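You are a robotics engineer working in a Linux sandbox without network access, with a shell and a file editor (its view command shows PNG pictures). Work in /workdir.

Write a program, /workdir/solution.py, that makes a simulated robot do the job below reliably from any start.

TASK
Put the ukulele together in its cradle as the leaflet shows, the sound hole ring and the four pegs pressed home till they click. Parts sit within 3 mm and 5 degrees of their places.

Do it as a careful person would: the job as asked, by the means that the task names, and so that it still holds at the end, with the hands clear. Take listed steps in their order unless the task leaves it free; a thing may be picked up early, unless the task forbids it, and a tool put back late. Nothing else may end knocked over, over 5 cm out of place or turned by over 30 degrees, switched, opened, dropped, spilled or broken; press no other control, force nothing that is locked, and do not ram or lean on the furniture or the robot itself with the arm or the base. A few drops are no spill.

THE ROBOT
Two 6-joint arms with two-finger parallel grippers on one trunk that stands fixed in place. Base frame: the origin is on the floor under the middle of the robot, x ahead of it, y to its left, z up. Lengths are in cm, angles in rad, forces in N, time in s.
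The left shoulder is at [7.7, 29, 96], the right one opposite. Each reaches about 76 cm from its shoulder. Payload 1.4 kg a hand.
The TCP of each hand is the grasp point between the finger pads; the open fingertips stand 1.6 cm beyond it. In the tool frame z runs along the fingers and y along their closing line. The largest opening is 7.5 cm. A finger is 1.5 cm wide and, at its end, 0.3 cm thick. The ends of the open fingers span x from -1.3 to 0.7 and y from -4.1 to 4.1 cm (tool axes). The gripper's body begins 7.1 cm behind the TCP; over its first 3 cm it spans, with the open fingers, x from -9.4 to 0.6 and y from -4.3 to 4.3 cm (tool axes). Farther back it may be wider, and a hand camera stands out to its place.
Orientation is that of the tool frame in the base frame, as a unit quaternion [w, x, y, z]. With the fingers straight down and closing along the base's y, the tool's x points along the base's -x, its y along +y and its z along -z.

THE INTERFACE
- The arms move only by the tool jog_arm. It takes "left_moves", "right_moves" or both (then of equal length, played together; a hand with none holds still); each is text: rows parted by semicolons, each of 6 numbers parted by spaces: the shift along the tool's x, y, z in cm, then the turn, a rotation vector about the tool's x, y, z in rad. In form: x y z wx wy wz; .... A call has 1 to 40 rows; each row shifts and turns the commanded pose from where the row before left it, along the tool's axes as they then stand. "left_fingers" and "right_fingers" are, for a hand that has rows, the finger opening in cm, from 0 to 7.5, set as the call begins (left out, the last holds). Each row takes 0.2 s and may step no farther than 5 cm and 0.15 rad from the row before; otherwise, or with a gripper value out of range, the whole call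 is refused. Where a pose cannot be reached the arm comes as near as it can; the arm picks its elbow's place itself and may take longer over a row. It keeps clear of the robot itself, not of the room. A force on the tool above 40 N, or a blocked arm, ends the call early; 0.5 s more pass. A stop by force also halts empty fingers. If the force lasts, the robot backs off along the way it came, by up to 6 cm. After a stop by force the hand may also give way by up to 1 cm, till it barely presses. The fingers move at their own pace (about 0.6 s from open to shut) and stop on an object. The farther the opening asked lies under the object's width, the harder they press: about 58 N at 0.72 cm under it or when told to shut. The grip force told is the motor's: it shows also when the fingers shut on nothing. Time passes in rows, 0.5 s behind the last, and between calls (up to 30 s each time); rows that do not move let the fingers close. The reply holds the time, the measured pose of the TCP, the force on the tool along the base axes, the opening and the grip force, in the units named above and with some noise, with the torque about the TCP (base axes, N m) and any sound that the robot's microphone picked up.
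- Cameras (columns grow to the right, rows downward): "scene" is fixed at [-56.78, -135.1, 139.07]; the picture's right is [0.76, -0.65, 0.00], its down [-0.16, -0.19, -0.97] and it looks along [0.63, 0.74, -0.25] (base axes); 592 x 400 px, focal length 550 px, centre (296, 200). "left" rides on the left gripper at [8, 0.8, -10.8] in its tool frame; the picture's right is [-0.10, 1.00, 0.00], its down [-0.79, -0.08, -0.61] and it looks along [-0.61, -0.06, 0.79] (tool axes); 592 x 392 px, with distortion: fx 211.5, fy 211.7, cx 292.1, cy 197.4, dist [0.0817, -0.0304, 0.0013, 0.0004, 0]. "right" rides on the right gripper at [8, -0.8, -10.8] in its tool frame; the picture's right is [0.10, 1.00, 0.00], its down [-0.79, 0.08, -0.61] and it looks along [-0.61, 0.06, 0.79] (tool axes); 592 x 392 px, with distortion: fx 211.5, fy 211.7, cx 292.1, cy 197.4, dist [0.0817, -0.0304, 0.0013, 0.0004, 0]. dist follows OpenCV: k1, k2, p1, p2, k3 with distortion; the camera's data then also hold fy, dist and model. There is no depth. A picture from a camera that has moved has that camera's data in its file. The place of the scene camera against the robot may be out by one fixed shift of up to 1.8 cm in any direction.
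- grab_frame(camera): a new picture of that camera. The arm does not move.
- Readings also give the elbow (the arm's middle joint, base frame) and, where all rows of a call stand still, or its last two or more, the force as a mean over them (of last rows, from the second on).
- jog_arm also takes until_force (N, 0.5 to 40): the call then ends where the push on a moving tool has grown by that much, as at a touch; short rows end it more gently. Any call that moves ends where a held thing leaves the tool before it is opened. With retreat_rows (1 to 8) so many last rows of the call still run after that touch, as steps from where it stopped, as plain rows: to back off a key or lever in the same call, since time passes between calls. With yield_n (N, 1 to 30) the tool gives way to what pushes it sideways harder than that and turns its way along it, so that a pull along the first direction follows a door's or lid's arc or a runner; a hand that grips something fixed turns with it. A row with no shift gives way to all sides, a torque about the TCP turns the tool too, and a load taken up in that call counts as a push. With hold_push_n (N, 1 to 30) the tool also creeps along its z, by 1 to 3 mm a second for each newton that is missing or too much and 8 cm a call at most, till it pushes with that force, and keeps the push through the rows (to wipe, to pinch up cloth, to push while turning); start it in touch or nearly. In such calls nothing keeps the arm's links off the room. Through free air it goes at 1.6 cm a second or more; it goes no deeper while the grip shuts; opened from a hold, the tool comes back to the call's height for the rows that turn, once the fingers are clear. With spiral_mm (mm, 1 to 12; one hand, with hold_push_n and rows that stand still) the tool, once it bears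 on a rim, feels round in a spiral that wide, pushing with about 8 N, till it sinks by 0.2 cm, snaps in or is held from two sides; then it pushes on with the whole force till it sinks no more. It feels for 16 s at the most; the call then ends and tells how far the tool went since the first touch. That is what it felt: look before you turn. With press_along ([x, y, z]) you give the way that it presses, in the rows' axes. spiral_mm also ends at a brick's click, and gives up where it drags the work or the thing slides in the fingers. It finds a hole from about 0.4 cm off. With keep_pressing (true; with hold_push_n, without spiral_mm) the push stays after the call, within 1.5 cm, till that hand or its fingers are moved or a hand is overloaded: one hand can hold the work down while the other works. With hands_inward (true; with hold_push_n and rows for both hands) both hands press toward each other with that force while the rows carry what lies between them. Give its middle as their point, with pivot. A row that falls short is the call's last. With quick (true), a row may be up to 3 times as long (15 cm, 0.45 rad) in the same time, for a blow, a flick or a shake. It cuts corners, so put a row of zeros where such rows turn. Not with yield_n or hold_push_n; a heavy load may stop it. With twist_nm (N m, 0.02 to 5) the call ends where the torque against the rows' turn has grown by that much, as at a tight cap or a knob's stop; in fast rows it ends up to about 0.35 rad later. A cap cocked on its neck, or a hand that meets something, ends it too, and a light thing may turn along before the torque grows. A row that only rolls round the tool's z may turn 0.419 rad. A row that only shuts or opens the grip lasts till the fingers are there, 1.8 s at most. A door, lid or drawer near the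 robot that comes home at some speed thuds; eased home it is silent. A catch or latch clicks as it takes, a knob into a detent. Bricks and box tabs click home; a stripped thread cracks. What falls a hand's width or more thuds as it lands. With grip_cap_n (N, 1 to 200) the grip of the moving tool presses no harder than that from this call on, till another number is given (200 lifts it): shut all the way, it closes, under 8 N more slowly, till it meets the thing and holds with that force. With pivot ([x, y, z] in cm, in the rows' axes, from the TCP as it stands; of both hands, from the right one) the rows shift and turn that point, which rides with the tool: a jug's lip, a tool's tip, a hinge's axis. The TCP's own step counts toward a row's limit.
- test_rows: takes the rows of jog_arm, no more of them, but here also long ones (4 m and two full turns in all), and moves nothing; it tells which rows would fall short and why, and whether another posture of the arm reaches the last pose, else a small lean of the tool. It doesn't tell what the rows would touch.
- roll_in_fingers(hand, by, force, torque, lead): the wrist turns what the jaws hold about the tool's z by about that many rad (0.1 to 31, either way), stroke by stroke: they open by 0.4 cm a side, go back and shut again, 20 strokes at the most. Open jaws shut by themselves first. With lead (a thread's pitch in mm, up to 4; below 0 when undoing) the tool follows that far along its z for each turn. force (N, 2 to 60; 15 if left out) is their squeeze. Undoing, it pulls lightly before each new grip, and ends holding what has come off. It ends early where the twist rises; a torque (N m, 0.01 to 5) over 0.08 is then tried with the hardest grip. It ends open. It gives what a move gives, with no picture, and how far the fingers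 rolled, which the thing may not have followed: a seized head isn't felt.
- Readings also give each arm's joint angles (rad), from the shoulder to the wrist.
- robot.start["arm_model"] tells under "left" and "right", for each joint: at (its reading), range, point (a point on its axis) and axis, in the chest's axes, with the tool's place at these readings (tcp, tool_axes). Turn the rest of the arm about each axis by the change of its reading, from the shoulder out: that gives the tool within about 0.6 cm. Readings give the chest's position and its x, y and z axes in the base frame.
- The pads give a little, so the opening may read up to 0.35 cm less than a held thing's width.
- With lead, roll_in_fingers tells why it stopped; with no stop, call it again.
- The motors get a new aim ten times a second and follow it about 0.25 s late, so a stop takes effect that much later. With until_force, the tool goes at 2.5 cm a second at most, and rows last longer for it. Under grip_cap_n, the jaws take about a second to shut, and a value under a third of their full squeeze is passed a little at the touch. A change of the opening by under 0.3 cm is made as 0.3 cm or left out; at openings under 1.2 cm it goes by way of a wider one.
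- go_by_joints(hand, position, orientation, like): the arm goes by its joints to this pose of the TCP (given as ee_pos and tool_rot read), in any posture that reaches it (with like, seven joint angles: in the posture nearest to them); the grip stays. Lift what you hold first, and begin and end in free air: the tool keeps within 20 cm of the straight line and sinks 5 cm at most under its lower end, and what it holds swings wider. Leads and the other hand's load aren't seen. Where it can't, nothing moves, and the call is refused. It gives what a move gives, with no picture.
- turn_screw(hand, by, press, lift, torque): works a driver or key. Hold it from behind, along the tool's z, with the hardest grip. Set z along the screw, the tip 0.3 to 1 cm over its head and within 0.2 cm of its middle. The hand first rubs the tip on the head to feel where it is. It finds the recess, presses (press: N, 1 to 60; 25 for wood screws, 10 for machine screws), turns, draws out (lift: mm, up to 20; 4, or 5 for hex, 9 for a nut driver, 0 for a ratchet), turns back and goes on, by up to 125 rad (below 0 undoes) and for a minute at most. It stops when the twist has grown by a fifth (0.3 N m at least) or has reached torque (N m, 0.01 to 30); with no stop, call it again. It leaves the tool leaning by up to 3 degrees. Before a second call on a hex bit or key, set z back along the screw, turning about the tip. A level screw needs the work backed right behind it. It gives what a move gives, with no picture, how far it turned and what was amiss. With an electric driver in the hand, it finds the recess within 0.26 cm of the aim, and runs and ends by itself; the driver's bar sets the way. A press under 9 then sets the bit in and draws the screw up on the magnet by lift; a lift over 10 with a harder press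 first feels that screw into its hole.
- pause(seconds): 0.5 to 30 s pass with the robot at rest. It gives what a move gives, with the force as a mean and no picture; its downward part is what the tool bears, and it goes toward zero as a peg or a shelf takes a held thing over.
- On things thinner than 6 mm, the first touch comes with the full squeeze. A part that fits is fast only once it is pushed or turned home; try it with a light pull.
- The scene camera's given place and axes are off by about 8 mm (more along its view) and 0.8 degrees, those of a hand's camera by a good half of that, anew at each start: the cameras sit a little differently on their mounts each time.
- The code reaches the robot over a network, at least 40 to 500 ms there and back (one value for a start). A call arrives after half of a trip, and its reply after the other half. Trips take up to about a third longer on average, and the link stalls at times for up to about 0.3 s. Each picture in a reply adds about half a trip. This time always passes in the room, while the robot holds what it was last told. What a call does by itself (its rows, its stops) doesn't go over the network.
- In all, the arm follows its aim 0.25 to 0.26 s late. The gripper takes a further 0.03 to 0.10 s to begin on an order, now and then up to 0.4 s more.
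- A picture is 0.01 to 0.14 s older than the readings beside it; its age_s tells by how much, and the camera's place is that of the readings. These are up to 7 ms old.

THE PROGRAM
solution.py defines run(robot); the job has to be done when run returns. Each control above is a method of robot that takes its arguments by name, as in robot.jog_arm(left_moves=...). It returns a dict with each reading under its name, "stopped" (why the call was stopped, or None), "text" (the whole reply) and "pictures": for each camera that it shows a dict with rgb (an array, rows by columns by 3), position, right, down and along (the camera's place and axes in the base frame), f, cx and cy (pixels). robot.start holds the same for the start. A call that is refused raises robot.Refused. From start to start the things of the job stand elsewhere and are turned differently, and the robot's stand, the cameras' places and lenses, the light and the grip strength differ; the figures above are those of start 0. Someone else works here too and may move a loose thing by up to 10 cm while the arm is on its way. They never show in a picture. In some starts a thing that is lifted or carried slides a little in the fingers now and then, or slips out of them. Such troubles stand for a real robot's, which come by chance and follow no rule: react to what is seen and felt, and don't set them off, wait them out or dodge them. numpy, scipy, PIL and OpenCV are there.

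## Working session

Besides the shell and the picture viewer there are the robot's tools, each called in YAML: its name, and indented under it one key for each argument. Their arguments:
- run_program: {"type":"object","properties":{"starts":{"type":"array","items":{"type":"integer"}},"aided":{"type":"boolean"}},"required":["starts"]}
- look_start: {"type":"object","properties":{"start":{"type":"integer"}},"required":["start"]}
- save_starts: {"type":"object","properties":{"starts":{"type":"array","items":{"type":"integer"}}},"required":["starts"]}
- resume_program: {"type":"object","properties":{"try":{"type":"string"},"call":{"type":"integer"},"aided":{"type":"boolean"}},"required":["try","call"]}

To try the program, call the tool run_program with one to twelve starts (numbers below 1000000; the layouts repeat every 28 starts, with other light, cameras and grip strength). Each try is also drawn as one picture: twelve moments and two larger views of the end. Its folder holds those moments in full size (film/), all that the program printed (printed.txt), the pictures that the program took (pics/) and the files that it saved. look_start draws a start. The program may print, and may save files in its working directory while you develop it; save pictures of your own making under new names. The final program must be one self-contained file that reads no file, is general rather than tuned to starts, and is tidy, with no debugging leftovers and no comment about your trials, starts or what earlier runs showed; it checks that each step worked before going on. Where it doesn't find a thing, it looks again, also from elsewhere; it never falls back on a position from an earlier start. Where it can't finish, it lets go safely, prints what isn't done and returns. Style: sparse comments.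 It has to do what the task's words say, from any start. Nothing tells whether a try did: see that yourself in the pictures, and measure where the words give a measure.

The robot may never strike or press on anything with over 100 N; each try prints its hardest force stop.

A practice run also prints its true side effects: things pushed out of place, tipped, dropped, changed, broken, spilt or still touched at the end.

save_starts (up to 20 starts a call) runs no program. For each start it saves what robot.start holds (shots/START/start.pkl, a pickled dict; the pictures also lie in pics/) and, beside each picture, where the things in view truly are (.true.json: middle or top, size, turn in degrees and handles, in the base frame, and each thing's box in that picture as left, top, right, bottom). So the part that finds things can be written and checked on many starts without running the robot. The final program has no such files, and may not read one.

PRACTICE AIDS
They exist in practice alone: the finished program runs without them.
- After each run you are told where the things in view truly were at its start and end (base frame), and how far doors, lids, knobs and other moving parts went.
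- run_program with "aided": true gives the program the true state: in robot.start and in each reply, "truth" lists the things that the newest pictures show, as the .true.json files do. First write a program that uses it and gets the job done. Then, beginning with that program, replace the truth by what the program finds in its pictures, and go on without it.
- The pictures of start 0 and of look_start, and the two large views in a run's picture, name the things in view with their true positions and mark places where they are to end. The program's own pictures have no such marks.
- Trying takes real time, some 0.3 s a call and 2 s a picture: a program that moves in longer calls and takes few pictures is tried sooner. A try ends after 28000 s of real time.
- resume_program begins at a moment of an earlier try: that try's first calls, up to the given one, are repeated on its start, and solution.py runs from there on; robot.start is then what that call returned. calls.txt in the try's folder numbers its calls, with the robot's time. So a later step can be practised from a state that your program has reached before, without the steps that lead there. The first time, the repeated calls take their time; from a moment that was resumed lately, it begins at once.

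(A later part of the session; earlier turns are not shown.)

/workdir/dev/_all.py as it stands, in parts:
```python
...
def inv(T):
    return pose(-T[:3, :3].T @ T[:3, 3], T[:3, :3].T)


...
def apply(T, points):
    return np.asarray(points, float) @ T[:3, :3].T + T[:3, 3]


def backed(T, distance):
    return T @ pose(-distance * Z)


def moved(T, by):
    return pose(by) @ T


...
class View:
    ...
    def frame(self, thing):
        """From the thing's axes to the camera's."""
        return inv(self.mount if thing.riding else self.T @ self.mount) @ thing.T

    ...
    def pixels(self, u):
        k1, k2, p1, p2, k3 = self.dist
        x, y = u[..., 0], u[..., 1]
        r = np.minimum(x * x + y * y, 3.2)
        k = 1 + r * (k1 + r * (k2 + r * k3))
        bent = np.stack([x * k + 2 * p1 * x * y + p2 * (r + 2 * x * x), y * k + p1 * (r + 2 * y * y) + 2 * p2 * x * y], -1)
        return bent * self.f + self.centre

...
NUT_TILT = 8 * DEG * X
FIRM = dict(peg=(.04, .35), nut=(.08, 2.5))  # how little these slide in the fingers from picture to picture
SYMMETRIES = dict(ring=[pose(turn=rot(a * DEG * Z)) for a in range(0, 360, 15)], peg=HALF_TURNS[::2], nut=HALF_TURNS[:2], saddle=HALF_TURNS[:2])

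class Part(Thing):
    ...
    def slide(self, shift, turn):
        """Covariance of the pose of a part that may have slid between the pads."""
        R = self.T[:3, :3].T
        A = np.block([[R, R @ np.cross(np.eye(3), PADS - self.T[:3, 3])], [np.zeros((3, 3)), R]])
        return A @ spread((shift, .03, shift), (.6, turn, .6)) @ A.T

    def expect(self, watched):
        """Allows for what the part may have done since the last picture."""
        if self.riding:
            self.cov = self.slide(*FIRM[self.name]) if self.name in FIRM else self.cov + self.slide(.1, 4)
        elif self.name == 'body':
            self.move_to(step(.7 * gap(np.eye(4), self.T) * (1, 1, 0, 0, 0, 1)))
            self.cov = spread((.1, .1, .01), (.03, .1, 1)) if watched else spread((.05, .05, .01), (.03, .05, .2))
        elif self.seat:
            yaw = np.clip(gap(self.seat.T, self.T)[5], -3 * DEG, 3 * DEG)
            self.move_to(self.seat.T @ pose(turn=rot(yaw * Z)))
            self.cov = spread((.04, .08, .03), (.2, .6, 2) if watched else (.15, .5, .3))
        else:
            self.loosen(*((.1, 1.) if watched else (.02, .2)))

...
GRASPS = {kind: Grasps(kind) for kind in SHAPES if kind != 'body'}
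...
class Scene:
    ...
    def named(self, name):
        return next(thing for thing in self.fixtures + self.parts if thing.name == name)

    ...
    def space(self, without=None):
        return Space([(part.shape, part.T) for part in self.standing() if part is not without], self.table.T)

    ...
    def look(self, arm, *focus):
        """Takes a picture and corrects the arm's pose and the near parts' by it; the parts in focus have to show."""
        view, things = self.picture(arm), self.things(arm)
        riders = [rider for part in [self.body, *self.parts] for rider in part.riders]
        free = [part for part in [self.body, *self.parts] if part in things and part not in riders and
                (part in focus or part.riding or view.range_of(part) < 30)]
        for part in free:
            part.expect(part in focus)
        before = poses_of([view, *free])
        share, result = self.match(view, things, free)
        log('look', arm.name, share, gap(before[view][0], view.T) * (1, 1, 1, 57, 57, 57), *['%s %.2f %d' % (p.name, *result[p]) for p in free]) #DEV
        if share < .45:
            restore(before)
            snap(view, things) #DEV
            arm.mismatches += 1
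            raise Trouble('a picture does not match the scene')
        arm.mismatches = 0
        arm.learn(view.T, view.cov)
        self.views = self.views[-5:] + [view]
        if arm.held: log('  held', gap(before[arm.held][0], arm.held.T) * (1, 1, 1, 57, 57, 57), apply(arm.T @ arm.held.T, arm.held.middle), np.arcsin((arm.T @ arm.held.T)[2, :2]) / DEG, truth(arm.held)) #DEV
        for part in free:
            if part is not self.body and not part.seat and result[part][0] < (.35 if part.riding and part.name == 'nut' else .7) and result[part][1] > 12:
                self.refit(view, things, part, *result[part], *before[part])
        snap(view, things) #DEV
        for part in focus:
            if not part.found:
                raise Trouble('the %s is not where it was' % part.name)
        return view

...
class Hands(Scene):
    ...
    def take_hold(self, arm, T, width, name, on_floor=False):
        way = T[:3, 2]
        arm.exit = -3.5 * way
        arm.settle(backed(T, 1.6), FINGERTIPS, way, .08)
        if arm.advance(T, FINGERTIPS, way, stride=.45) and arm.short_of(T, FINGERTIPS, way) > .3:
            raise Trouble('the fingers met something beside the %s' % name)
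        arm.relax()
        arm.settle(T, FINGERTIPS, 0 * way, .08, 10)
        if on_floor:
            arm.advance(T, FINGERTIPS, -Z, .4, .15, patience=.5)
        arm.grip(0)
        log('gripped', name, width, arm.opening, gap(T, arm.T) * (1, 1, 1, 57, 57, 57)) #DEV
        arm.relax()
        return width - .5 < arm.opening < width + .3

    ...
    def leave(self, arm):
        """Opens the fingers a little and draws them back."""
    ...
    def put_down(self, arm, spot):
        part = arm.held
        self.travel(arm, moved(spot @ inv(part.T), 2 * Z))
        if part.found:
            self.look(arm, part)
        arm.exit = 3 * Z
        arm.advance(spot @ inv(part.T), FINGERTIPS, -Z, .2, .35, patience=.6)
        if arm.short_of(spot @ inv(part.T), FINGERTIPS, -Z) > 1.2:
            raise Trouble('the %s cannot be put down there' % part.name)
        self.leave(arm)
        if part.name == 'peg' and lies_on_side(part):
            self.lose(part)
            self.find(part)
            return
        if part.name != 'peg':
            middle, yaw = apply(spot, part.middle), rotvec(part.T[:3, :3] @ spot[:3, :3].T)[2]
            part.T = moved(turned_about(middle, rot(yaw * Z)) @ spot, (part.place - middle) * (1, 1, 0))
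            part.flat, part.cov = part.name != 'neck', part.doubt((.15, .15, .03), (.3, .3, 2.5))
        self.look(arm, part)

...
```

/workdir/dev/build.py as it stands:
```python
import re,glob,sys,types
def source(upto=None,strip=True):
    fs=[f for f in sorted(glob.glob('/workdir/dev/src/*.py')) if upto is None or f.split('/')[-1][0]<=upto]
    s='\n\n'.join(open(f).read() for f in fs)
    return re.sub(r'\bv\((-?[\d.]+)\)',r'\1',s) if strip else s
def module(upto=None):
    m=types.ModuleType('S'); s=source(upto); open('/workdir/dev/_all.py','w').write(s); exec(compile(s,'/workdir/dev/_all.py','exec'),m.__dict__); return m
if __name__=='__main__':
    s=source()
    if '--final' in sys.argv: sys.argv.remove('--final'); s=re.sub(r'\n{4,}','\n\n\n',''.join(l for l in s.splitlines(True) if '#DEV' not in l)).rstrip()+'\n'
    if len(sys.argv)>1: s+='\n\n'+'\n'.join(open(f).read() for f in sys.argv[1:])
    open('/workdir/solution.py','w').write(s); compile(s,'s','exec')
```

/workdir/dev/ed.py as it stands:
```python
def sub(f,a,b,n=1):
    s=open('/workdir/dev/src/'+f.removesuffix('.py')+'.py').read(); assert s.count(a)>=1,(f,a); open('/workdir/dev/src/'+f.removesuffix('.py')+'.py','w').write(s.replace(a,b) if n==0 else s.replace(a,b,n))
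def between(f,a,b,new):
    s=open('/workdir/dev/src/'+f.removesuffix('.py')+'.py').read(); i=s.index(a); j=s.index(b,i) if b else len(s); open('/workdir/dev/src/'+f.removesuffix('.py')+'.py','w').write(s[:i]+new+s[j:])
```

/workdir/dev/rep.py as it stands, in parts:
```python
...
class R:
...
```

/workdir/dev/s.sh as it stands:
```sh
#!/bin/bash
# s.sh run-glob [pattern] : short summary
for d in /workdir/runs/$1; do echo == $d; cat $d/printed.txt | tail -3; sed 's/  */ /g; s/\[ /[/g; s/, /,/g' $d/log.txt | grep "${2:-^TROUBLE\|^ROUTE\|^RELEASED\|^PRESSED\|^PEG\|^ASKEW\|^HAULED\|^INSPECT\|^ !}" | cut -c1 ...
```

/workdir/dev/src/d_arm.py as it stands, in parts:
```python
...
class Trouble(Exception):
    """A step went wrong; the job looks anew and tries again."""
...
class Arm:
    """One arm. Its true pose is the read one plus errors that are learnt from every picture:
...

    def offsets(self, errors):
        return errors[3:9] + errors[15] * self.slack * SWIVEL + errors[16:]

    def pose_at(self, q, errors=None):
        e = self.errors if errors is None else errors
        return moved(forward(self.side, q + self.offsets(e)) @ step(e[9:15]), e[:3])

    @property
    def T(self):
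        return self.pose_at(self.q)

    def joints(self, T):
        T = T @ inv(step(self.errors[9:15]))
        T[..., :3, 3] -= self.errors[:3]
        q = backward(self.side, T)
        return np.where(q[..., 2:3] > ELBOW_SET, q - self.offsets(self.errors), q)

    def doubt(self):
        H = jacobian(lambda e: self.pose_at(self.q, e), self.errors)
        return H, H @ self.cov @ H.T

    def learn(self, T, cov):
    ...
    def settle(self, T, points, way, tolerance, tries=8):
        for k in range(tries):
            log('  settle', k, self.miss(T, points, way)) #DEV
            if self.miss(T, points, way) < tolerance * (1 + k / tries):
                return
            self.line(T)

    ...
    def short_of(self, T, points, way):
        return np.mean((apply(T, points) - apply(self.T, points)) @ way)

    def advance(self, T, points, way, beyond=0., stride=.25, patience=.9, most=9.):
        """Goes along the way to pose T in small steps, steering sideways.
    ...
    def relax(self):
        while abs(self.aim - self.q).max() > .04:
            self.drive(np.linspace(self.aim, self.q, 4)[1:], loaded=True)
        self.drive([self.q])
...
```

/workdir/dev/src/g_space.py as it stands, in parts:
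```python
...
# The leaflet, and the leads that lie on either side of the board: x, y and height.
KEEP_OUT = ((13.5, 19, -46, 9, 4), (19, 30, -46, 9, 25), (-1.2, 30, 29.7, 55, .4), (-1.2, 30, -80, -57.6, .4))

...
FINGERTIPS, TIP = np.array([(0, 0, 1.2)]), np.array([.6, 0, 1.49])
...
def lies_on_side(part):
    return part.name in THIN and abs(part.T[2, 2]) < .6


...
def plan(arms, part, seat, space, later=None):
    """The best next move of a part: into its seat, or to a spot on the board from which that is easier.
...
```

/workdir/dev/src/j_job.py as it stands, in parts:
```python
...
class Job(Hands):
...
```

View /tmp/m.jpg

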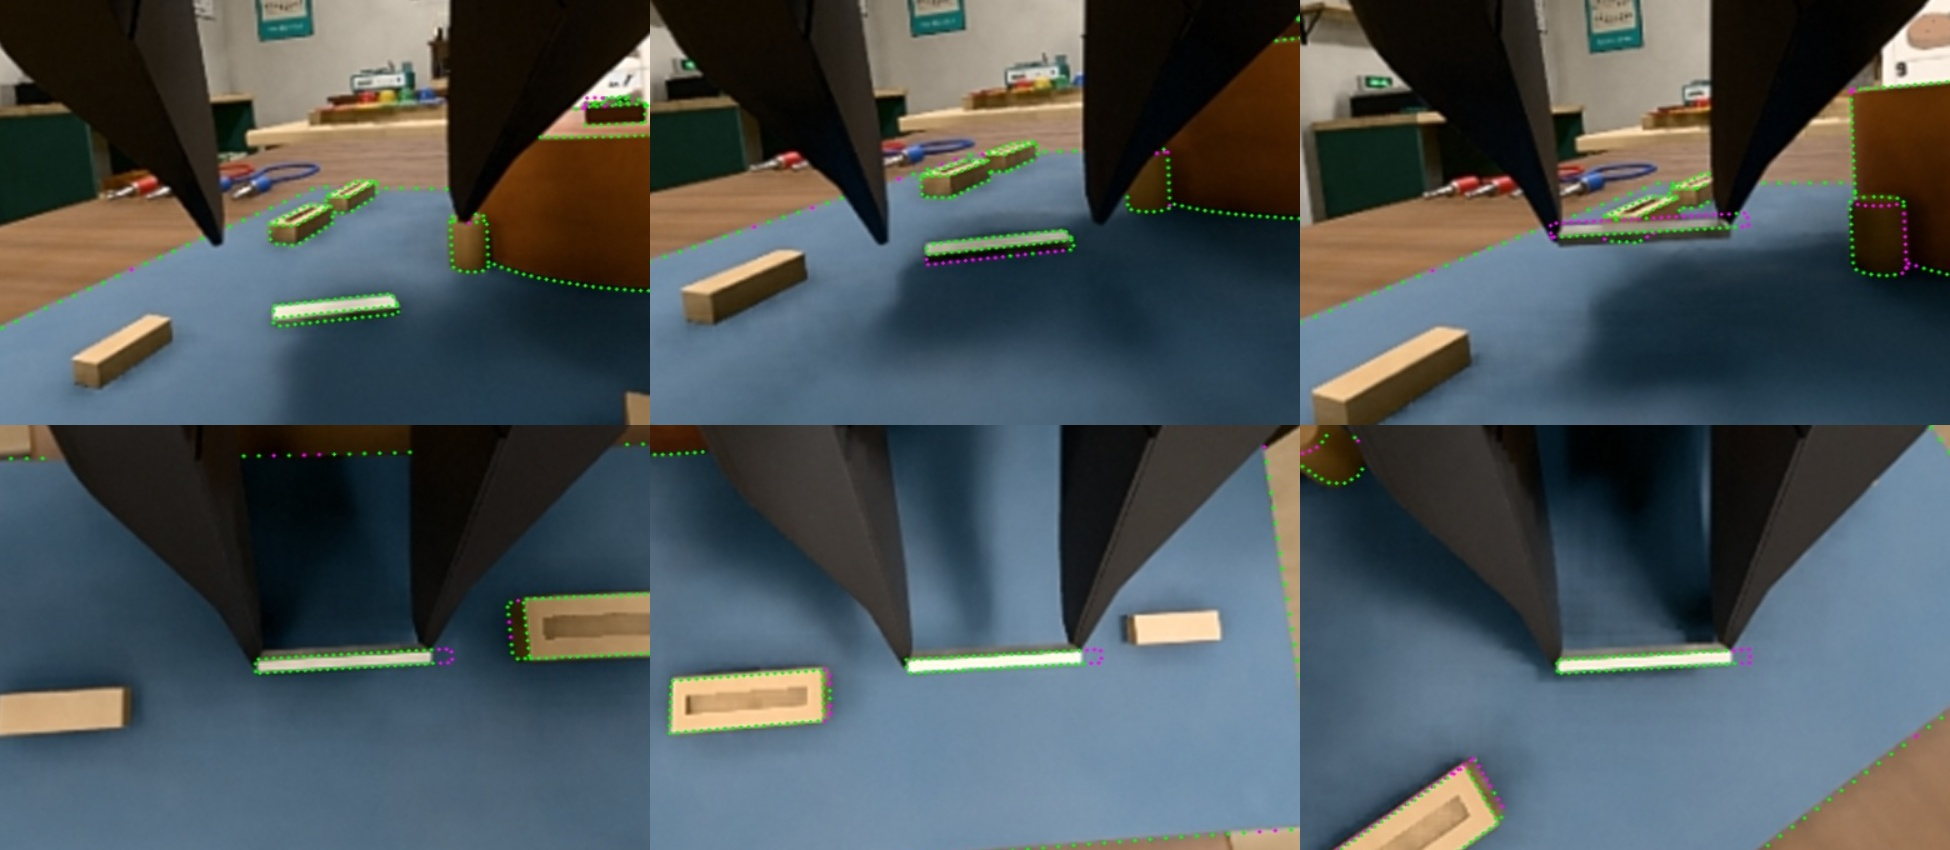

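```bash
cd /workdir/dev; export PYTHONPATH=.:$PYTHONPATH; cp -r src src_047; python - <<'E'
from ed import sub
sub('g_space',"((13.5, 19, -46, 9, 4), (19, 30, -46, 9, 25),","((15.5, 19, -46, 9, 4), (19, 30, -46, 9, 25),")
sub('f_parts',"""            self.cov = self.slide(*FIRM[self.name]) if self.name in FIRM else self.cov + self.slide(.1, 4)
""","""            self.cov = self.slide(.08, 2.5) if self.masked else self.slide(.04, .35) if self.name == 'peg' else self.cov + self.slide(.1, 4)
""")
sub('f_parts',"""FIRM = dict(peg=(.04, .35), nut=(.08, 2.5))  # how little these slide in the fingers from picture to picture
""","")
sub('f_parts',"""    @property
    def points(self):""","""    @property
    def masked(self):
        \"\"\"Whether it is held so that the fingers hide too much of it for a wide search.\"\"\"
        return self.riding and (self.name == 'nut' or self.name == 'saddle' and abs(self.T[1, 0]) > .7)

    @property
    def points(self):""")
sub('h_scene',"(.35 if part.riding and part.name == 'nut' else .7)","(.35 if part.masked else .7)")
sub('i_hands',"""        way = T[:3, 2]
        arm.exit = -3.5 * way
        arm.settle(backed(T, 1.6), FINGERTIPS, way, .08)
        if arm.advance(T, FINGERTIPS, way, stride=.45) and arm.short_of(T, FINGERTIPS, way) > .3:
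            raise Trouble('the fingers met something beside the %s' % name)
        arm.relax()
        arm.settle(T, FINGERTIPS, 0 * way, .08, 10)
        if on_floor:
            arm.advance(T, FINGERTIPS, -Z, .4, .15, patience=.5)
""","""        way, near = T[:3, 2], moved(T, .3 * on_floor * Z)
        arm.exit = -3.5 * way
        arm.settle(backed(near, 1.6), FINGERTIPS, way, .08)
        if arm.advance(near, FINGERTIPS, way, stride=.45) and arm.short_of(near, FINGERTIPS, way) > .3:
            raise Trouble('the fingers met something beside the %s' % name)
        arm.relax()
        arm.settle(near, FINGERTIPS, 0 * way, .08, 10)
        if on_floor:
            arm.advance(T, FINGERTIPS, -Z, .4, .15, patience=.5, most=.7)
""")
sub('i_hands',"""        if arm.short_of(spot @ inv(part.T), FINGERTIPS, -Z) > 1.2:
            raise Trouble('the %s cannot be put down there' % part.name)
        self.leave(arm)
        if part.name == 'peg' and lies_on_side(part):""","""        early = arm.short_of(spot @ inv(part.T), FINGERTIPS, -Z) > 1.2
        if early and apply(arm.T, FINGERTIPS[0])[2] > 1.5:
            raise Trouble('the %s cannot be put down there' % part.name)
        self.leave(arm)
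        if early or part.name == 'peg' and lies_on_side(part):""")
E
grep -n FIRM src/*.py; awk '/^CHECKPOINT 3/,/^CHECKPOINT 4/' ../runs/047_start47/log.txt | grep -v '  settle\|snap' | sed 's/\(T\[[^T]*\)T.*/\1/' | cut -c1-160 | tail -75
```

```text
src/i_hands.py:9:LIGHT, FIRMER, HEAVY = .35, .6, 1.3  # loads for feeling, as the cm by which they would bend the arm
src/i_hands.py:210:            fit.bear(FIRMER)
src/i_hands.py:233:        fit.bear(FIRMER)
src/i_hands.py:254:                fit.tip(0 * Z, HEAVY if kind in DIPS else FIRMER)
src/j_job.py:160:                log('CONFIRM', part.name, share, int(count), there, shown, unit(part.place - (view.T @ view.mount)[:3, 3]), norm(part.place - (view.T @ view.mount)[:3, 3]), seat.misfit(part), gap(seat.T, part.T)[3:] / DEG, truth(part)) #DEV
src/j_job.py:165:                    log('CONFIRM lean', leaning) #DEV
  twist 1.50 3.63 [-0.10 -0.32 -0.00] T[45.0, -8.8, 82.0] y-93.0 t3 
  twist 0.00 3.38 [-0.01 -0.41  0.00] T[44.7, -8.8, 81.7] y-94.0 t3 
  press r 0.31 3.25 [-0.11 -0.25 -0.00] [ 0.16  0.27 -0.07] T[44.7, -8.8, 81.1] y-95.0 t4 
  press r 0.07 2.72 [-0.14 -0.27 -0.00] [-0.08  0.56 -0.12] T[44.6, -8.8, 80.6] y-95.0 t4 
  press r 0.22 2.40 [-0.15 -0.24 -0.00] [-0.04  0.66 -0.20] T[44.6, -8.8, 80.3] y-95.0 t4 
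  press r 0.44 2.11 [-0.18 -0.25 -0.00] [ 0.03  0.64 -0.20] T[44.6, -8.8, 80.0] y-95.0 t4 
  press r 0.85 1.92 [-0.17 -0.28 -0.00] [ 0.09  0.57 -0.23] T[44.6, -8.8, 79.7] y-95.0 t5 
  press r 1.56 1.88 [-0.15 -0.31 -0.00] [ 0.03  0.47 -0.26] T[44.6, -8.8, 79.7] y-95.0 t5 
  press r 2.06 1.74 [-0.10 -0.48  0.00] [-0.21  0.02 -0.10] T[44.7, -8.8, 79.2] y-95.0 t6 
  press r 2.76 1.70 [-0.18 -0.45 -0.00] [-0.32  0.43  0.07] T[44.7, -8.8, 79.1] y-95.0 t7 
  press r 3.49 1.68 [-0.07 -0.54  0.00] [-0.45 -0.05  0.06] T[44.7, -8.8, 79.0] y-95.0 t7 
  press r 0.76 1.66 [-0.02 -0.65  0.00] [-0.11  0.07 -0.06] T[44.8, -8.8, 79.3] y-94.0 t6 
  press r 1.53 1.64 [-0.04 -0.67  0.00] [-0.25  0.21 -0.06] T[44.8, -8.8, 79.3] y-95.0 t6 
  press r 2.22 1.59 [-0.01 -0.72  0.00] [-0.26 -0.11 -0.09] T[44.7, -8.8, 79.1] y-95.0 t6 
  press r 2.93 1.54 [-0.05 -0.70  0.00] [-0.22  0.00 -0.06] T[44.7, -8.8, 79.1] y-95.0 t6 
  press r 3.62 1.48 [-0.06 -0.76  0.00] [-0.24 -0.12 -0.09] T[44.7, -8.8, 79.0] y-95.0 t7 
  press r 0.65 1.70 [-0.15 -0.30 -0.00] [ 0.39 -0.51  0.47] T[44.8, -8.8, 78.9] y-94.0 t7 
  press r 1.35 1.67 [-0.16 -0.32 -0.00] [ 0.41 -0.56  0.52] T[44.8, -8.9, 78.9] y-94.0 t7 
  press r 2.13 1.69 [-0.21 -0.22 -0.00] [ 0.81 -0.58  0.62] T[44.7, -8.8, 79.0] y-95.0 t7 
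  press r 2.79 1.64 [-0.22 -0.23 -0.00] [ 0.72 -0.46  0.57] T[44.7, -8.8, 79.0] y-95.0 t6 
  press r 3.45 1.60 [-0.26 -0.19 -0.00] [ 0.79 -0.29  0.67] T[44.7, -8.8, 79.0] y-95.0 t6 
  press r 0.77 1.41 [-0.07 -0.78  0.00] [-0.75  0.12 -0.59] T[44.7, -8.8, 79.3] y-95.0 t5 
  press r 1.55 1.39 [-0.08 -0.79  0.00] [-0.81  0.15 -0.47] T[44.7, -8.8, 79.3] y-95.0 t5 
  press r 2.29 1.34 [-0.13 -0.75  0.00] [-0.87  0.42 -0.32] T[44.7, -8.8, 79.2] y-95.0 t5 
  press r 2.96 1.26 [-0.19 -0.75 -0.00] [-0.82  0.53 -0.24] T[44.7, -8.8, 79.1] y-95.0 t6 
  press r 3.66 1.20 [-0.19 -0.75 -0.00] [-0.69  0.41 -0.29] T[44.7, -8.8, 79.0] y-95.0 t6 
  press r 0.66 1.41 [-0.19 -0.38 -0.00] [ 0.30 -0.04  0.22] T[44.7, -8.8, 78.9] y-95.0 t6 
  press r 1.38 1.38 [-0.20 -0.42 -0.00] [ 0.35 -0.06  0.18] T[44.7, -8.8, 78.9] y-95.0 t6 
  press r 2.15 1.38 [-0.22 -0.35 -0.00] [ 0.78 -0.22  0.14] T[44.7, -8.8, 79.0] y-95.0 t6 
  press r 2.89 1.37 [-0.14 -0.43 -0.00] [ 0.49 -0.32 -0.06] T[44.6, -8.8, 79.0] y-95.0 t6 
  press r 3.48 1.28 [-0.17 -0.45 -0.00] [ 0.48 -0.30 -0.07] T[44.6, -8.8, 79.0] y-95.0 t6 
insert neck 0 True 1.35 [-0.22 -0.32 -0.00] T[44.6, -8.8, 79.0] y-95.0 t6 
RELEASED neck False T[44.7, -8.8, 79.0] y-95.0 t5 
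look right 0.87 [ 0.08 -0.11 -0.09  0.19  0.10  0.17] body 0.78 105 neck 0.96 101 bridge 0.98 118
touch right 0.28 [ 0.26  0.31 -0.91]
travel right (np.int64(4), 0, 0) [ -0.10 -11.39  10.57]
look right 0.92 [-0.04  0.18  0.17 -0.20  0.24 -0.48] body 0.89 192 neck 0.94 119 fretboard 0.92 535 bridge 1.00 115
  adv 1.01 0 0.00 [-0.05 -0.09  0.00] [ -0.02 -11.60   8.10] [0.05 0.17 0.24] T[44.7, -8.8, 79.0] y-95.0 t5
  adv 1.00 0.30 0.28 [ 0.03 -0.04  0.00] [  0.06 -11.54   8.09] [ 0.01 -0.01 -0.17] T[44.7, -8.8, 79.0] y-95.0 t5
  adv 0.51 0.60 0.10 [-0.05 -0.08 -0.00] [ -0.02 -11.59   7.60] [-0.01  0.10  0.12] T[44.7, -8.8, 79.0] y-95.0 t5
  adv 0.23 0.30 0.12 [-0.05 -0.10 -0.00] [ -0.01 -11.60   7.32] [-0.01  0.28 -0.04] T[44.7, -8.8, 79.0] y-95.0 t5
  adv 0.25 0.30 0.44 [ 0.09  0.05 -0.00] [  0.13 -11.46   7.34] [ 0.02 -0.26 -0.06] T[44.7, -8.8, 79.1] y-95.0 t5
  adv 0.22 0.60 0.71 [0.11 0.06 0.00] [  0.15 -11.45   7.31] [ 0.04 -0.35 -0.07] T[44.7, -8.8, 79.2] y-95.0 t5
PRESSED neck [ 0.16 -0.06  1.72] T[44.7, -8.8, 79.2] y-95.0 t5 
  press r 0.87 0.26 [0.15 0.07 0.00] [ 0.30 -0.50  0.31] T[44.7, -8.8, 79.2] y-95.0 t5
  press r 1.57 0.22 [0.14 0.05 0.00] [ 0.40 -0.65  0.41] T[44.7, -8.8, 79.2] y-95.0 t5
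  press r 2.27 0.18 [0.13 0.04 0.00] [ 0.31 -0.57  0.41] T[44.7, -8.8, 79.2] y-95.0 t5
  press r 2.98 0.14 [0.09 0.04 0.00] [ 0.33 -0.46  0.46] T[44.7, -8.8, 79.2] y-95.0 t5
  press r 3.72 0.12 [ 0.12  0.02 -0.00] [ 0.28 -0.56  0.41] T[44.7, -8.8, 79.2] y-95.0 t5
  press r 4.45 0.09 [0.11 0.01 0.00] [ 0.07 -0.35  0.41] T[44.7, -8.8, 79.1] y-95.0 t5
  press r 5.11 0.02 [ 0.11 -0.01  0.00] [ 0.14 -0.50  0.39] T[44.7, -8.8, 79.1] y-95.0 t5
  press r 5.86 0.00 [ 0.10 -0.01  0.00] [ 0.10 -0.39  0.41] T[44.7, -8.8, 79.1] y-95.0 t4
  press r 6.59 -0.03 [ 0.10 -0.03  0.00] [ 0.06 -0.42  0.39] T[44.7, -8.8, 79.1] y-95.0 t4
  press r 7.32 -0.06 [ 0.09 -0.01  0.00] [ 0.18 -0.46  0.41] T[44.7, -8.8, 79.1] y-95.0 t4
  press r 8.01 -0.11 [ 0.09 -0.01  0.00] [ 0.24 -0.51  0.41] T[44.7, -8.8, 79.1] y-95.0 t4
  press r 8.70 -0.16 [ 0.10 -0.02  0.00] [ 0.19 -0.53  0.51] T[44.7, -8.8, 79.0] y-95.0 t4
  press r 9.40 -0.21 [ 0.11 -0.03  0.00] [ 0.16 -0.57  0.49] T[44.7, -8.8, 79.0] y-95.0 t4
  press r 9.67 -0.47 [ 0.11 -0.01  0.00] [ 0.23 -0.56  0.51] T[44.7, -8.8, 79.0] y-95.0 t4
  press r 9.85 -0.78 [0.08 0.01 0.00] [ 0.25 -0.43  0.56] T[44.7, -8.8, 78.8] y-95.0 t3
    ! stopped in row 2 (right hand): the force on the tool passed its limit at 40 N (the readings are from after the stop); the commanded pose is now the measur
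TROUBLE fill the right arm was stopped: stopped in row 2 (right hand): the force on the tool passed its limit at 40 N (the readings are from after the stop); th
touch right 0.20 [ 0.26  0.31 -0.91]
travel right (np.int64(4), 0, 0) [ -0.00 -11.55  10.89]
look right 0.87 [-0.05 -0.29 -0.21  0.10  0.38 -0.03] body 0.86 180 neck 0.59 109 fretboard 0.92 528 bridge 0.99 116
  refit neck 0.93 1.03 0.30
  adv 0.74 0 0.00 [-0.10 -0.05  0.00] [  0.00 -11.49   6.72] [-0.13  0.38 -0.22] T[44.7, -8.8, 78.7] y-95.0 t0
  adv 0.73 0.30 0.29 [0.09 0.14 0.00] [  0.19 -11.31   6.71] [ 0.03 -0.30  0.16] T[44.7, -8.8, 78.7] y-95.0 t0
  adv 0.46 0.60 0.32 [ 0.08  0.09 -0.00] [  0.18 -11.36   6.44] [ 0.04 -0.28 -0.13] T[44.7, -8.8, 78.7] y-95.0 t0
  adv -0.19 0.30 -0.03 [-0.10 -0.09  0.00] [  0.00 -11.53   5.79] [-0.02  0.30 -0.10] T[44.7, -8.8, 78.7] y-95.0 t0
  adv -0.20 0.30 0.26 [-0.04 -0.00  0.00] [  0.06 -11.44   5.78] [0.01 0.05 0.12] T[44.7, -8.8, 78.7] y-95.0 t0
  adv -0.19 0.60 0.57 [0.03 0.11 0.00] [  0.13 -11.33   5.79] [-0.10 -0.29 -0.01] T[44.7, -8.8, 78.7] y-95.0 t0
PRESSED neck [0.01 0.06 0.19] T[44.7, -8.8, 78.7] y-95.0 t0 
RELEASED neck True T[44.7, -8.8, 78.7] y-95.0 t0 
look right 0.89 [ 0.10  0.27  0.23 -0.22  0.05  0.01] body 0.84 193 neck 0.86 111 fretboard 0.93 540 bridge 0.98 101
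CHECKPOINT 4 done 1 call 284 pics 23 t 584
```

```bash
cd /workdir/dev; export PYTHONPATH=.:$PYTHONPATH; cat > /tmp/t8.py <<'E'
import pickle,numpy as np,build,copy,sys,time
S=build.module()
def load(f):
    ck=pickle.load(open('/workdir/runs/'+f,'rb'))
    S.Arm.__init__=lambda s,r,n:vars(s).update(copy.deepcopy(ck['arms'][n=='right']),robot=r,held=None)
    job=S.Job(None); job.table.T=ck['table']
    for p,v in zip(job.parts+[job.body],ck['parts']):
        vars(p).update(v,seat=None if v['seat'] is None else job.seats[v['seat']],riders=[job.parts[r] for r in v['riders']])
        if p.seat: p.seat.part=p
    return job
if __name__=='__main__':
  for f in ('047_start47/ck11.pkl','047_start31/ck8.pkl'):
    job=load(f); p=job.named('saddle'); T0=p.T
    for d in ((0,0),(1,0),(0,-2),(1,-3),(-1,1)):
        p.T=S.moved(T0,(*d,0))
        r=S.plan(job.arms,p,job.seats[5],job.space(p))
        print(f,np.round(S.apply(S.inv(job.table.T),p.place),1),r.cost, r.arm and np.round(np.arcsin(S.GRASPS['saddle'].approach[r.grasp][2,:2])/S.DEG),isinstance(r.target,tuple))
E
python /tmp/t8.py
```

```text
047_start47/ck11.pkl [13.4  8.  -0.3] 1.74 [ 0. 24.] True
047_start47/ck11.pkl [14.3  7.9 -0.3] 2.9773553719008263 [-18. -36.] True
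047_start47/ck11.pkl [13.2  6.  -0.3] 1.74 [ 0. 24.] True
047_start47/ck11.pkl [14.1  4.9 -0.3] 2.164380165289256 [-14. -24.] True
047_start47/ck11.pkl [12.4  9.1 -0.3] 1.5899999999999999 [  0. -24.] True
047_start31/ck8.pkl [11.8 17.5 -0.7] 13.815611293065736 [ 11. -75.] False
047_start31/ck8.pkl [12.8 17.4 -0.7] 13.93713187356789 [ 11. -75.] False
047_start31/ck8.pkl [11.6 15.5 -0.7] 13.963646417320486 [ 11. -75.] False
047_start31/ck8.pkl [12.5 14.4 -0.7] 14.3389132270997 [ 11. -75.] False
047_start31/ck8.pkl [10.9 18.6 -0.7] 13.25788638208443 [  0. -90.] False
```

```bash
cd /workdir/dev; export PYTHONPATH=.:$PYTHONPATH; pkill -f "sleep 4500"; echo "{'all':dict(also=('body',),troubles=6,skip=('neck','fretboard','nut','ring'),stop=2)}" > cfg.txt; python build.py run_a.py
```

```text
(no output)
```

run_program:
  starts: [31,47]
  aided: true

```text
start 31: the program ran to its end; ended at 469 s after 257 calls; force stops 0; side effects: none; picture: runs/048_start31/film.png
truly, at the start (base frame, cm): ukulele neck middle [41.5, -24.2, 77.2], turned -90.0 degrees; ukulele fretboard middle [40.0, 20.0, 76.0], turned -90.0 degrees; ebony string nut middle [54.5, 28.5, 76.2], turned -90.0 degrees; ukulele bridge middle [48.0, -24.5, 75.4], turned -168.0 degrees; bridge saddle middle [69.4, 25.5, 74.1], turned 12.0 degrees; sound hole ring middle [54.6, 35.3, 75.1], turned -153.0 degrees; friction peg middle [51.3, -40.0, 76.5], turned 0.0 degrees; friction peg middle [55.5, -40.0, 76.5], turned 0.0 degrees; friction peg middle [59.7, -40.0, 76.5], turned 0.0 degrees; friction peg middle [63.9, -40.0, 76.5], turned 0.0 degrees; blue patch plug middle [60.5, 42.4, 74.7], turned -90.0 degrees; red patch plug middle [60.5, 46.6, 74.7], turned -90.0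 degrees; blue patch plug middle [60.5, 38.2, 74.7], turned -90.0 degrees; red patch plug middle [60.5, 50.8, 74.7], turned -90.0 degrees; yellow patch plug middle [60.5, -50.2, 74.7], turned -90.0 degrees; yellow patch plug middle [60.5, -54.4, 74.7], turned -90.0 degrees
truly, at the end (base frame, cm): ukulele neck middle [28.8, -23.7, 77.2], turned -95.0 degrees; ukulele fretboard middle [31.4, 20.4, 76.0], turned -95.0 degrees; ebony string nut middle [46.6, 27.5, 76.2], turned -95.0 degrees; ukulele bridge middle [48.7, 12.0, 81.0], turned -95.0 degrees; bridge saddle middle [48.7, 11.5, 81.4], turned 84.0 degrees; friction peg middle [37.2, -40.4, 76.5], turned -4.0 degrees; friction peg middle [41.4, -40.7, 76.5], turned -4.0 degrees; friction peg middle [45.6, -41.1, 76.5], turned -4.0 degrees; friction peg middle [49.8, -41.5, 76.5], turned -4.0 degrees; ukulele body middle [48.2, 6.8, 78.0], turned -95.0 degrees; ukulele work board middle [40.4, -6.5, 76.9], turned -95.0 degrees; blue patch plug middle [60.5, 38.2, 74.7], turned -90.0 degrees; blue patch plug middle [60.5, 42.4, 74.7], turned -90.0 degrees; ukulele kit leaflet middle [83.3, -5.0, 87.3], turned -92.0 degrees; blue pedal lead middle [71.4, 40.3, 74.3]; patch chart middle [54.9, -12.3, 55.8], turned -90.0 degrees
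Held up at 287 s: the saddle is not where it was
Held up at 310 s: the saddle is not where it was

start 47: the program ran to its end; ended at 388 s after 237 calls; force stops 0; side effects: none; picture: runs/048_start47/film.png
truly, at the start (base frame, cm): ukulele neck middle [47.6, -4.9, 76.2], turned -168.0 degrees; ukulele fretboard middle [35.0, 30.0, 76.0], turned -90.0 degrees; ebony string nut middle [49.5, 38.5, 76.2], turned -90.0 degrees; ukulele bridge middle [38.9, 8.9, 75.4], turned 175.0 degrees; bridge saddle middle [66.6, 25.7, 74.5], turned -15.0 degrees; sound hole ring middle [48.1, 43.8, 75.4], turned 162.0 degrees; friction peg middle [46.3, -30.0, 76.5], turned 0.0 degrees; friction peg middle [50.5, -30.0, 76.5], turned 0.0 degrees; friction peg middle [54.7, -30.0, 76.5], turned 0.0 degrees; friction peg middle [58.9, -30.0, 76.5], turned 0.0 degrees; ukulele work board middle [46.5, 4.0, 76.9], turned -90.0 degrees; blue patch plug middle [55.5, 48.2, 74.7], turned -90.0 degrees; blue patch plug middle [55.5, 52.4, 74.7], turned -90.0 degrees; red patch plug middle [55.5, 56.6, 74.7], turned -90.0 degrees; ukulele body middle [53.0, 18.0, 78.0], turned -90.0 degrees; red patch plug middle [55.5, 60.8, 74.7], turned -90.0 degrees
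truly, at the end (base frame, cm): ukulele neck middle [39.7, -4.8, 76.2], turned -173.0 degrees; ukulele fretboard middle [30.1, 31.1, 76.0], turned -95.0 degrees; ebony string nut middle [45.2, 38.3, 76.2], turned -95.0 degrees; ukulele bridge middle [47.4, 22.8, 81.0], turned -95.0 degrees; bridge saddle middle [47.4, 22.4, 81.4], turned -96.0 degrees; sound hole ring middle [44.3, 43.7, 75.4], turned 157.0 degrees; friction peg middle [36.4, -29.7, 76.5], turned -4.0 degrees; friction peg middle [40.6, -30.0, 76.5], turned -4.0 degrees; friction peg middle [44.8, -30.3, 76.5], turned -4.0 degrees; friction peg middle [49.0, -30.7, 76.5], turned -4.0 degrees; ukulele body middle [46.9, 17.6, 78.0], turned -95.0 degrees; ukulele work board middle [39.4, 4.2, 76.9], turned -95.0 degrees; blue patch plug middle [55.5, 48.2, 74.7], turned -90.0 degrees; blue patch plug middle [55.5, 52.4, 74.7], turned -90.0 degrees; blue pedal lead middle [66.4, 50.3, 74.3]; red patch plug middle [55.5, 56.6, 74.7], turned -90.0 degrees
```

```bash
cd /workdir/dev; ./s.sh '048_start*' 'TROUBLE\|ROUTE\|RELEASED\|PRESSED\|^ *!\|^insert\|CHECKPOINT\|^find saddle\|refit saddle\|  held\|gripped s\|snap' 150 | awk '/^==/{p=0; print} /CHECKPOINT 4/{p=1} p'
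```

```text
== /workdir/runs/048_start31
CHECKPOINT 4 done 1 call 133 pics 19 t 370
ROUTE saddle 15.08 left lean/tilt [0.00 -90.00] [-0.66 1.35 0.55] [19.86 20.38 -0.71] [-10.52 17.27 0.15]
 snap 20
 snap 21
gripped saddle 1.10 0.95 [-0.28 0.06 -0.05 -0.04 -0.32 0.12]
 refit saddle 0.49 -0.39 0.97
 snap 22
TROUBLE fill the saddle is not where it was
 snap 23
TROUBLE fill the saddle is not where it was
find saddle 0.44 None
 snap 24
find saddle 0 None
 snap 25
find saddle 0 None
 snap 26
find saddle 0.51 [26.75 -27.81 -0.35]
 snap 27
find saddle 0.00 None
 snap 28
find saddle 0.04 None
 snap 29
find saddle 0.99 [-11.12 19.83 0.55]
 snap 30
find saddle 1.00 [-11.01 19.65 0.55]
ROUTE saddle 0.02 left lean/tilt [-7.50 0.00] [-0.17 0.00 2.25] [-11.01 19.65 0.55] True
 snap 31
 snap 32
gripped saddle 0.30 0.17 [0.01 0.03 0.05 -0.03 0.05 0.04]
 snap 33
 snap 34
 snap 35
insert saddle 0 True 0.14 [0.13 0.01 -0.00] T[48.7,11.5,81.5] y84.0 t179 T[48.2,6.8,78.0] y-95.0 t0
RELEASED saddle False T[48.7,11.5,81.4] y84.0 t180 T[48.2,6.8,78.0] y-95.0 t0
 snap 36
 snap 37
 snap 38
 snap 39
CHECKPOINT 5 done 2 call 257 pics 37 t 627
== /workdir/runs/048_start47
CHECKPOINT 4 done 1 call 154 pics 17 t 398
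ROUTE saddle 1.81 left lean/tilt [-15.00 0.00] [-0.25 0.00 2.28] [19.05 9.56 -0.38] True
 refit saddle 0.98 1.37 0.92
 snap 18
 snap 19
gripped saddle 0.30 0.17 [0.01 0.28 0.02 -0.50 -0.08 0.21]
 snap 20
 snap 21
 snap 22
insert saddle 0 True 0.03 [0.20 0.03 -0.00] T[47.4,22.3,81.5] y-96.0 t0 T[46.9,17.6,78.0] y-95.0 t0
RELEASED saddle False T[47.4,22.4,81.4] y-96.0 t0 T[46.9,17.6,78.0] y-95.0 t0
 snap 23
 snap 24
 snap 25
 snap 26
CHECKPOINT 5 done 2 call 237 pics 24 t 556
```

```bash
cd /workdir/dev; export PYTHONPATH=.:$PYTHONPATH; awk '/^CHECKPOINT 4/,/snap 24/' ../runs/048_start31/log.txt | grep -v '^  settle' | sed 's/ T\[48.[0-9], 6.[0-9], 78.0\] y-9[56].0 t0//' | cut -c1-150 | tail -42;  python - <<'E'
import rep,numpy as np,cv2
S=rep.S
ims=[]
for run,snaps in (('048_start31',(22,23,31,32,33,37)),('048_start47',(18,19,20,22,23,24))):
    r=rep.R(run); row=[]
    for k in snaps:
        job,arm,v,d=r.load(k); p=job.named('saddle')
        c=S.apply(v.frame(p),p.middle); px=v.pixels((c[:2]/c[2])[None])[0].astype(int)
        im=np.pad(v.rgb,((60,60),(60,60),(0,0)))[px[1]+20:px[1]+100,px[0]+10:px[0]+110,::-1]
        row.append(cv2.resize(np.uint8(im),None,fx=3.2,fy=3.2,interpolation=cv2.INTER_CUBIC))
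    ims.append(np.hstack(row))
cv2.imwrite('/tmp/m.jpg',np.vstack(ims))
E
```

```text
CHECKPOINT 4 done 1 call 133 pics 19 t 370
ROUTE saddle 15.08 left lean/tilt [  0.00 -90.00] [-0.66  1.35  0.55] [19.86 20.38 -0.71] [-10.52  17.27   0.15]
travel left (np.int64(4), 0, 0) [15.77 22.52  4.47]
look left 0.85 [-0.09  0.05 -0.18 -0.12  0.06 -0.28] body 0.74 23 saddle 0.76 32
  snap 20
look left 0.87 [-0.05 -0.04  0.06 -0.09 -0.12  0.04] saddle 0.77 30
  snap 21
  adv 1.63 0 0.00 [ 0.03 -0.05  0.05] [18.49 20.98  1.26] [0.22 0.29 0.10]
  adv 1.07 0.45 -0.11 [-0.07  0.00 -0.06] [18.74 20.84  0.75] [0.23 0.26 0.25]
  adv 0.54 0.45 -0.19 [-0.19 -0.03 -0.16] [18.95 20.64  0.29] [0.02 0.13 0.05]
  adv 0.10 0.45 -0.19 [ 0.02 -0.03  0.04] [19.45 20.49  0.17] [-0.02 -0.16 -0.33]
  adv -0.06 0.15 -0.19 [-0.01  0.05 -0.03] [19.52 20.51 -0.01] [-0.10  0.21  0.24]
  adv 0.22 0 0.00 [0.01 0.03 0.00] [19.50 20.51 -0.01] [ 0.06  0.02 -0.07]
  adv 0.20 0.15 0.13 [0.00 0.05 0.00] [19.49 20.54 -0.03] [-0.09 -0.08 -0.01]
  adv 0.12 0.30 0.21 [-0.02 -0.01  0.00] [19.47 20.48 -0.11] [ 0.11 -0.13 -0.02]
  adv 0.10 0.45 0.33 [-0.01  0.02  0.00] [19.47 20.51 -0.13] [ 0.03 -0.06 -0.03]
  adv 0.11 0.60 0.49 [-0.00 -0.03  0.00] [19.49 20.46 -0.13] [ 0.07 -0.08 -0.01]
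gripped saddle 1.10 0.95 [-0.28  0.06 -0.05 -0.04 -0.32  0.12]
look left 0.90 [ 0.09 -0.06  0.00  0.12  0.11  0.06] saddle 0.49 20
  held [ -0.13   0.16   0.01   0.05  -0.14 -10.40] [18.82 20.77  1.42] [-10.78  79.22] T[69.2, 25.5, 76.6] y67.0 t115
  refit saddle 0.49 -0.39 0.97
  snap 22
TROUBLE fill the saddle is not where it was
travel left (np.int64(4), 0, 3) [-11.29  20.51   3.60]
  adv 1.95 0 0.00 [-0.09  0.02  0.00] [-10.88  19.67   2.89] [-0.02  0.11 -0.23] T[39.2, 27.4, 77.5] y55.0 t114
  adv 1.49 0.35 -0.11 [-0.15 -0.07  0.00] [-10.94  19.58   2.43] [ 0.24 -0.13 -0.05] T[39.1, 27.3, 77.0] y55.0 t114
  adv 1.19 0.35 -0.07 [0.08 0.07 0.00] [-10.71  19.72   2.12] [-0.30 -0.04 -0.13] T[39.4, 27.5, 76.7] y56.0 t114
  adv 0.84 0.35 -0.06 [0.02 0.01 0.00] [-10.77  19.67   1.78] [-0.03  0.09  0.25] T[39.3, 27.5, 76.4] y55.0 t114
  adv 0.47 0.35 -0.08 [-0.19 -0.11  0.00] [-10.98  19.54   1.40] [ 0.38  0.05 -0.43] T[39.1, 27.4, 76.0] y54.0 t115
  adv 0.30 0.35 0.09 [-0.12 -0.10  0.00] [-10.90  19.55   1.23] [ 0.24 -0.05 -0.72] T[39.1, 27.4, 75.9] y54.0 t115
  adv -0.22 0.35 -0.07 [-0.11 -0.17  0.00] [-10.90  19.48   0.72] [ 0.46 -0.47 -0.07] T[39.1, 27.5, 75.9] y25.0 t177
look left 0.68 [-0.05  0.05  0.01 -0.09  0.25  0.45] body 0.91 45 fretboard 0.52 435 ring 0.64 261 nut 1.00 22
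  refit fretboard 0.52 1.07 1.00
  refit ring 0.64 1.01 1.00
  snap 23
TROUBLE fill the saddle is not where it was
find saddle 0.44 None
travel left (np.int64(4), 0, 0) [15.46 18.83  8.33]
look left 0.60 [0.00 0.00 0.00 0.00 0.00 0.00]
  snap 24Traceback (most recent call last):
  File "<stdin>", line 7, in <module>
  File "/workdir/dev/rep.py", line 11, in load
    i=s.index(snap); d=s.D[i]; f=s.pics[i]; p=json.load(open(f[:-4]+'.json')); p=dict(p.get('camera',p)) if isinstance(p.get('camera'),dict) else p
  File "/workdir/dev/rep.py", line 9, in index
    def index(s,snap): return max(i for i,d in enumerate(s.D) if d['snap']==snap)
                              ~~~^^^^^^^^^^^^^^^^^^^^^^^^^^^^^^^^^^^^^^^^^^^^^^^^
ValueError: max() iterable argument is empty
```

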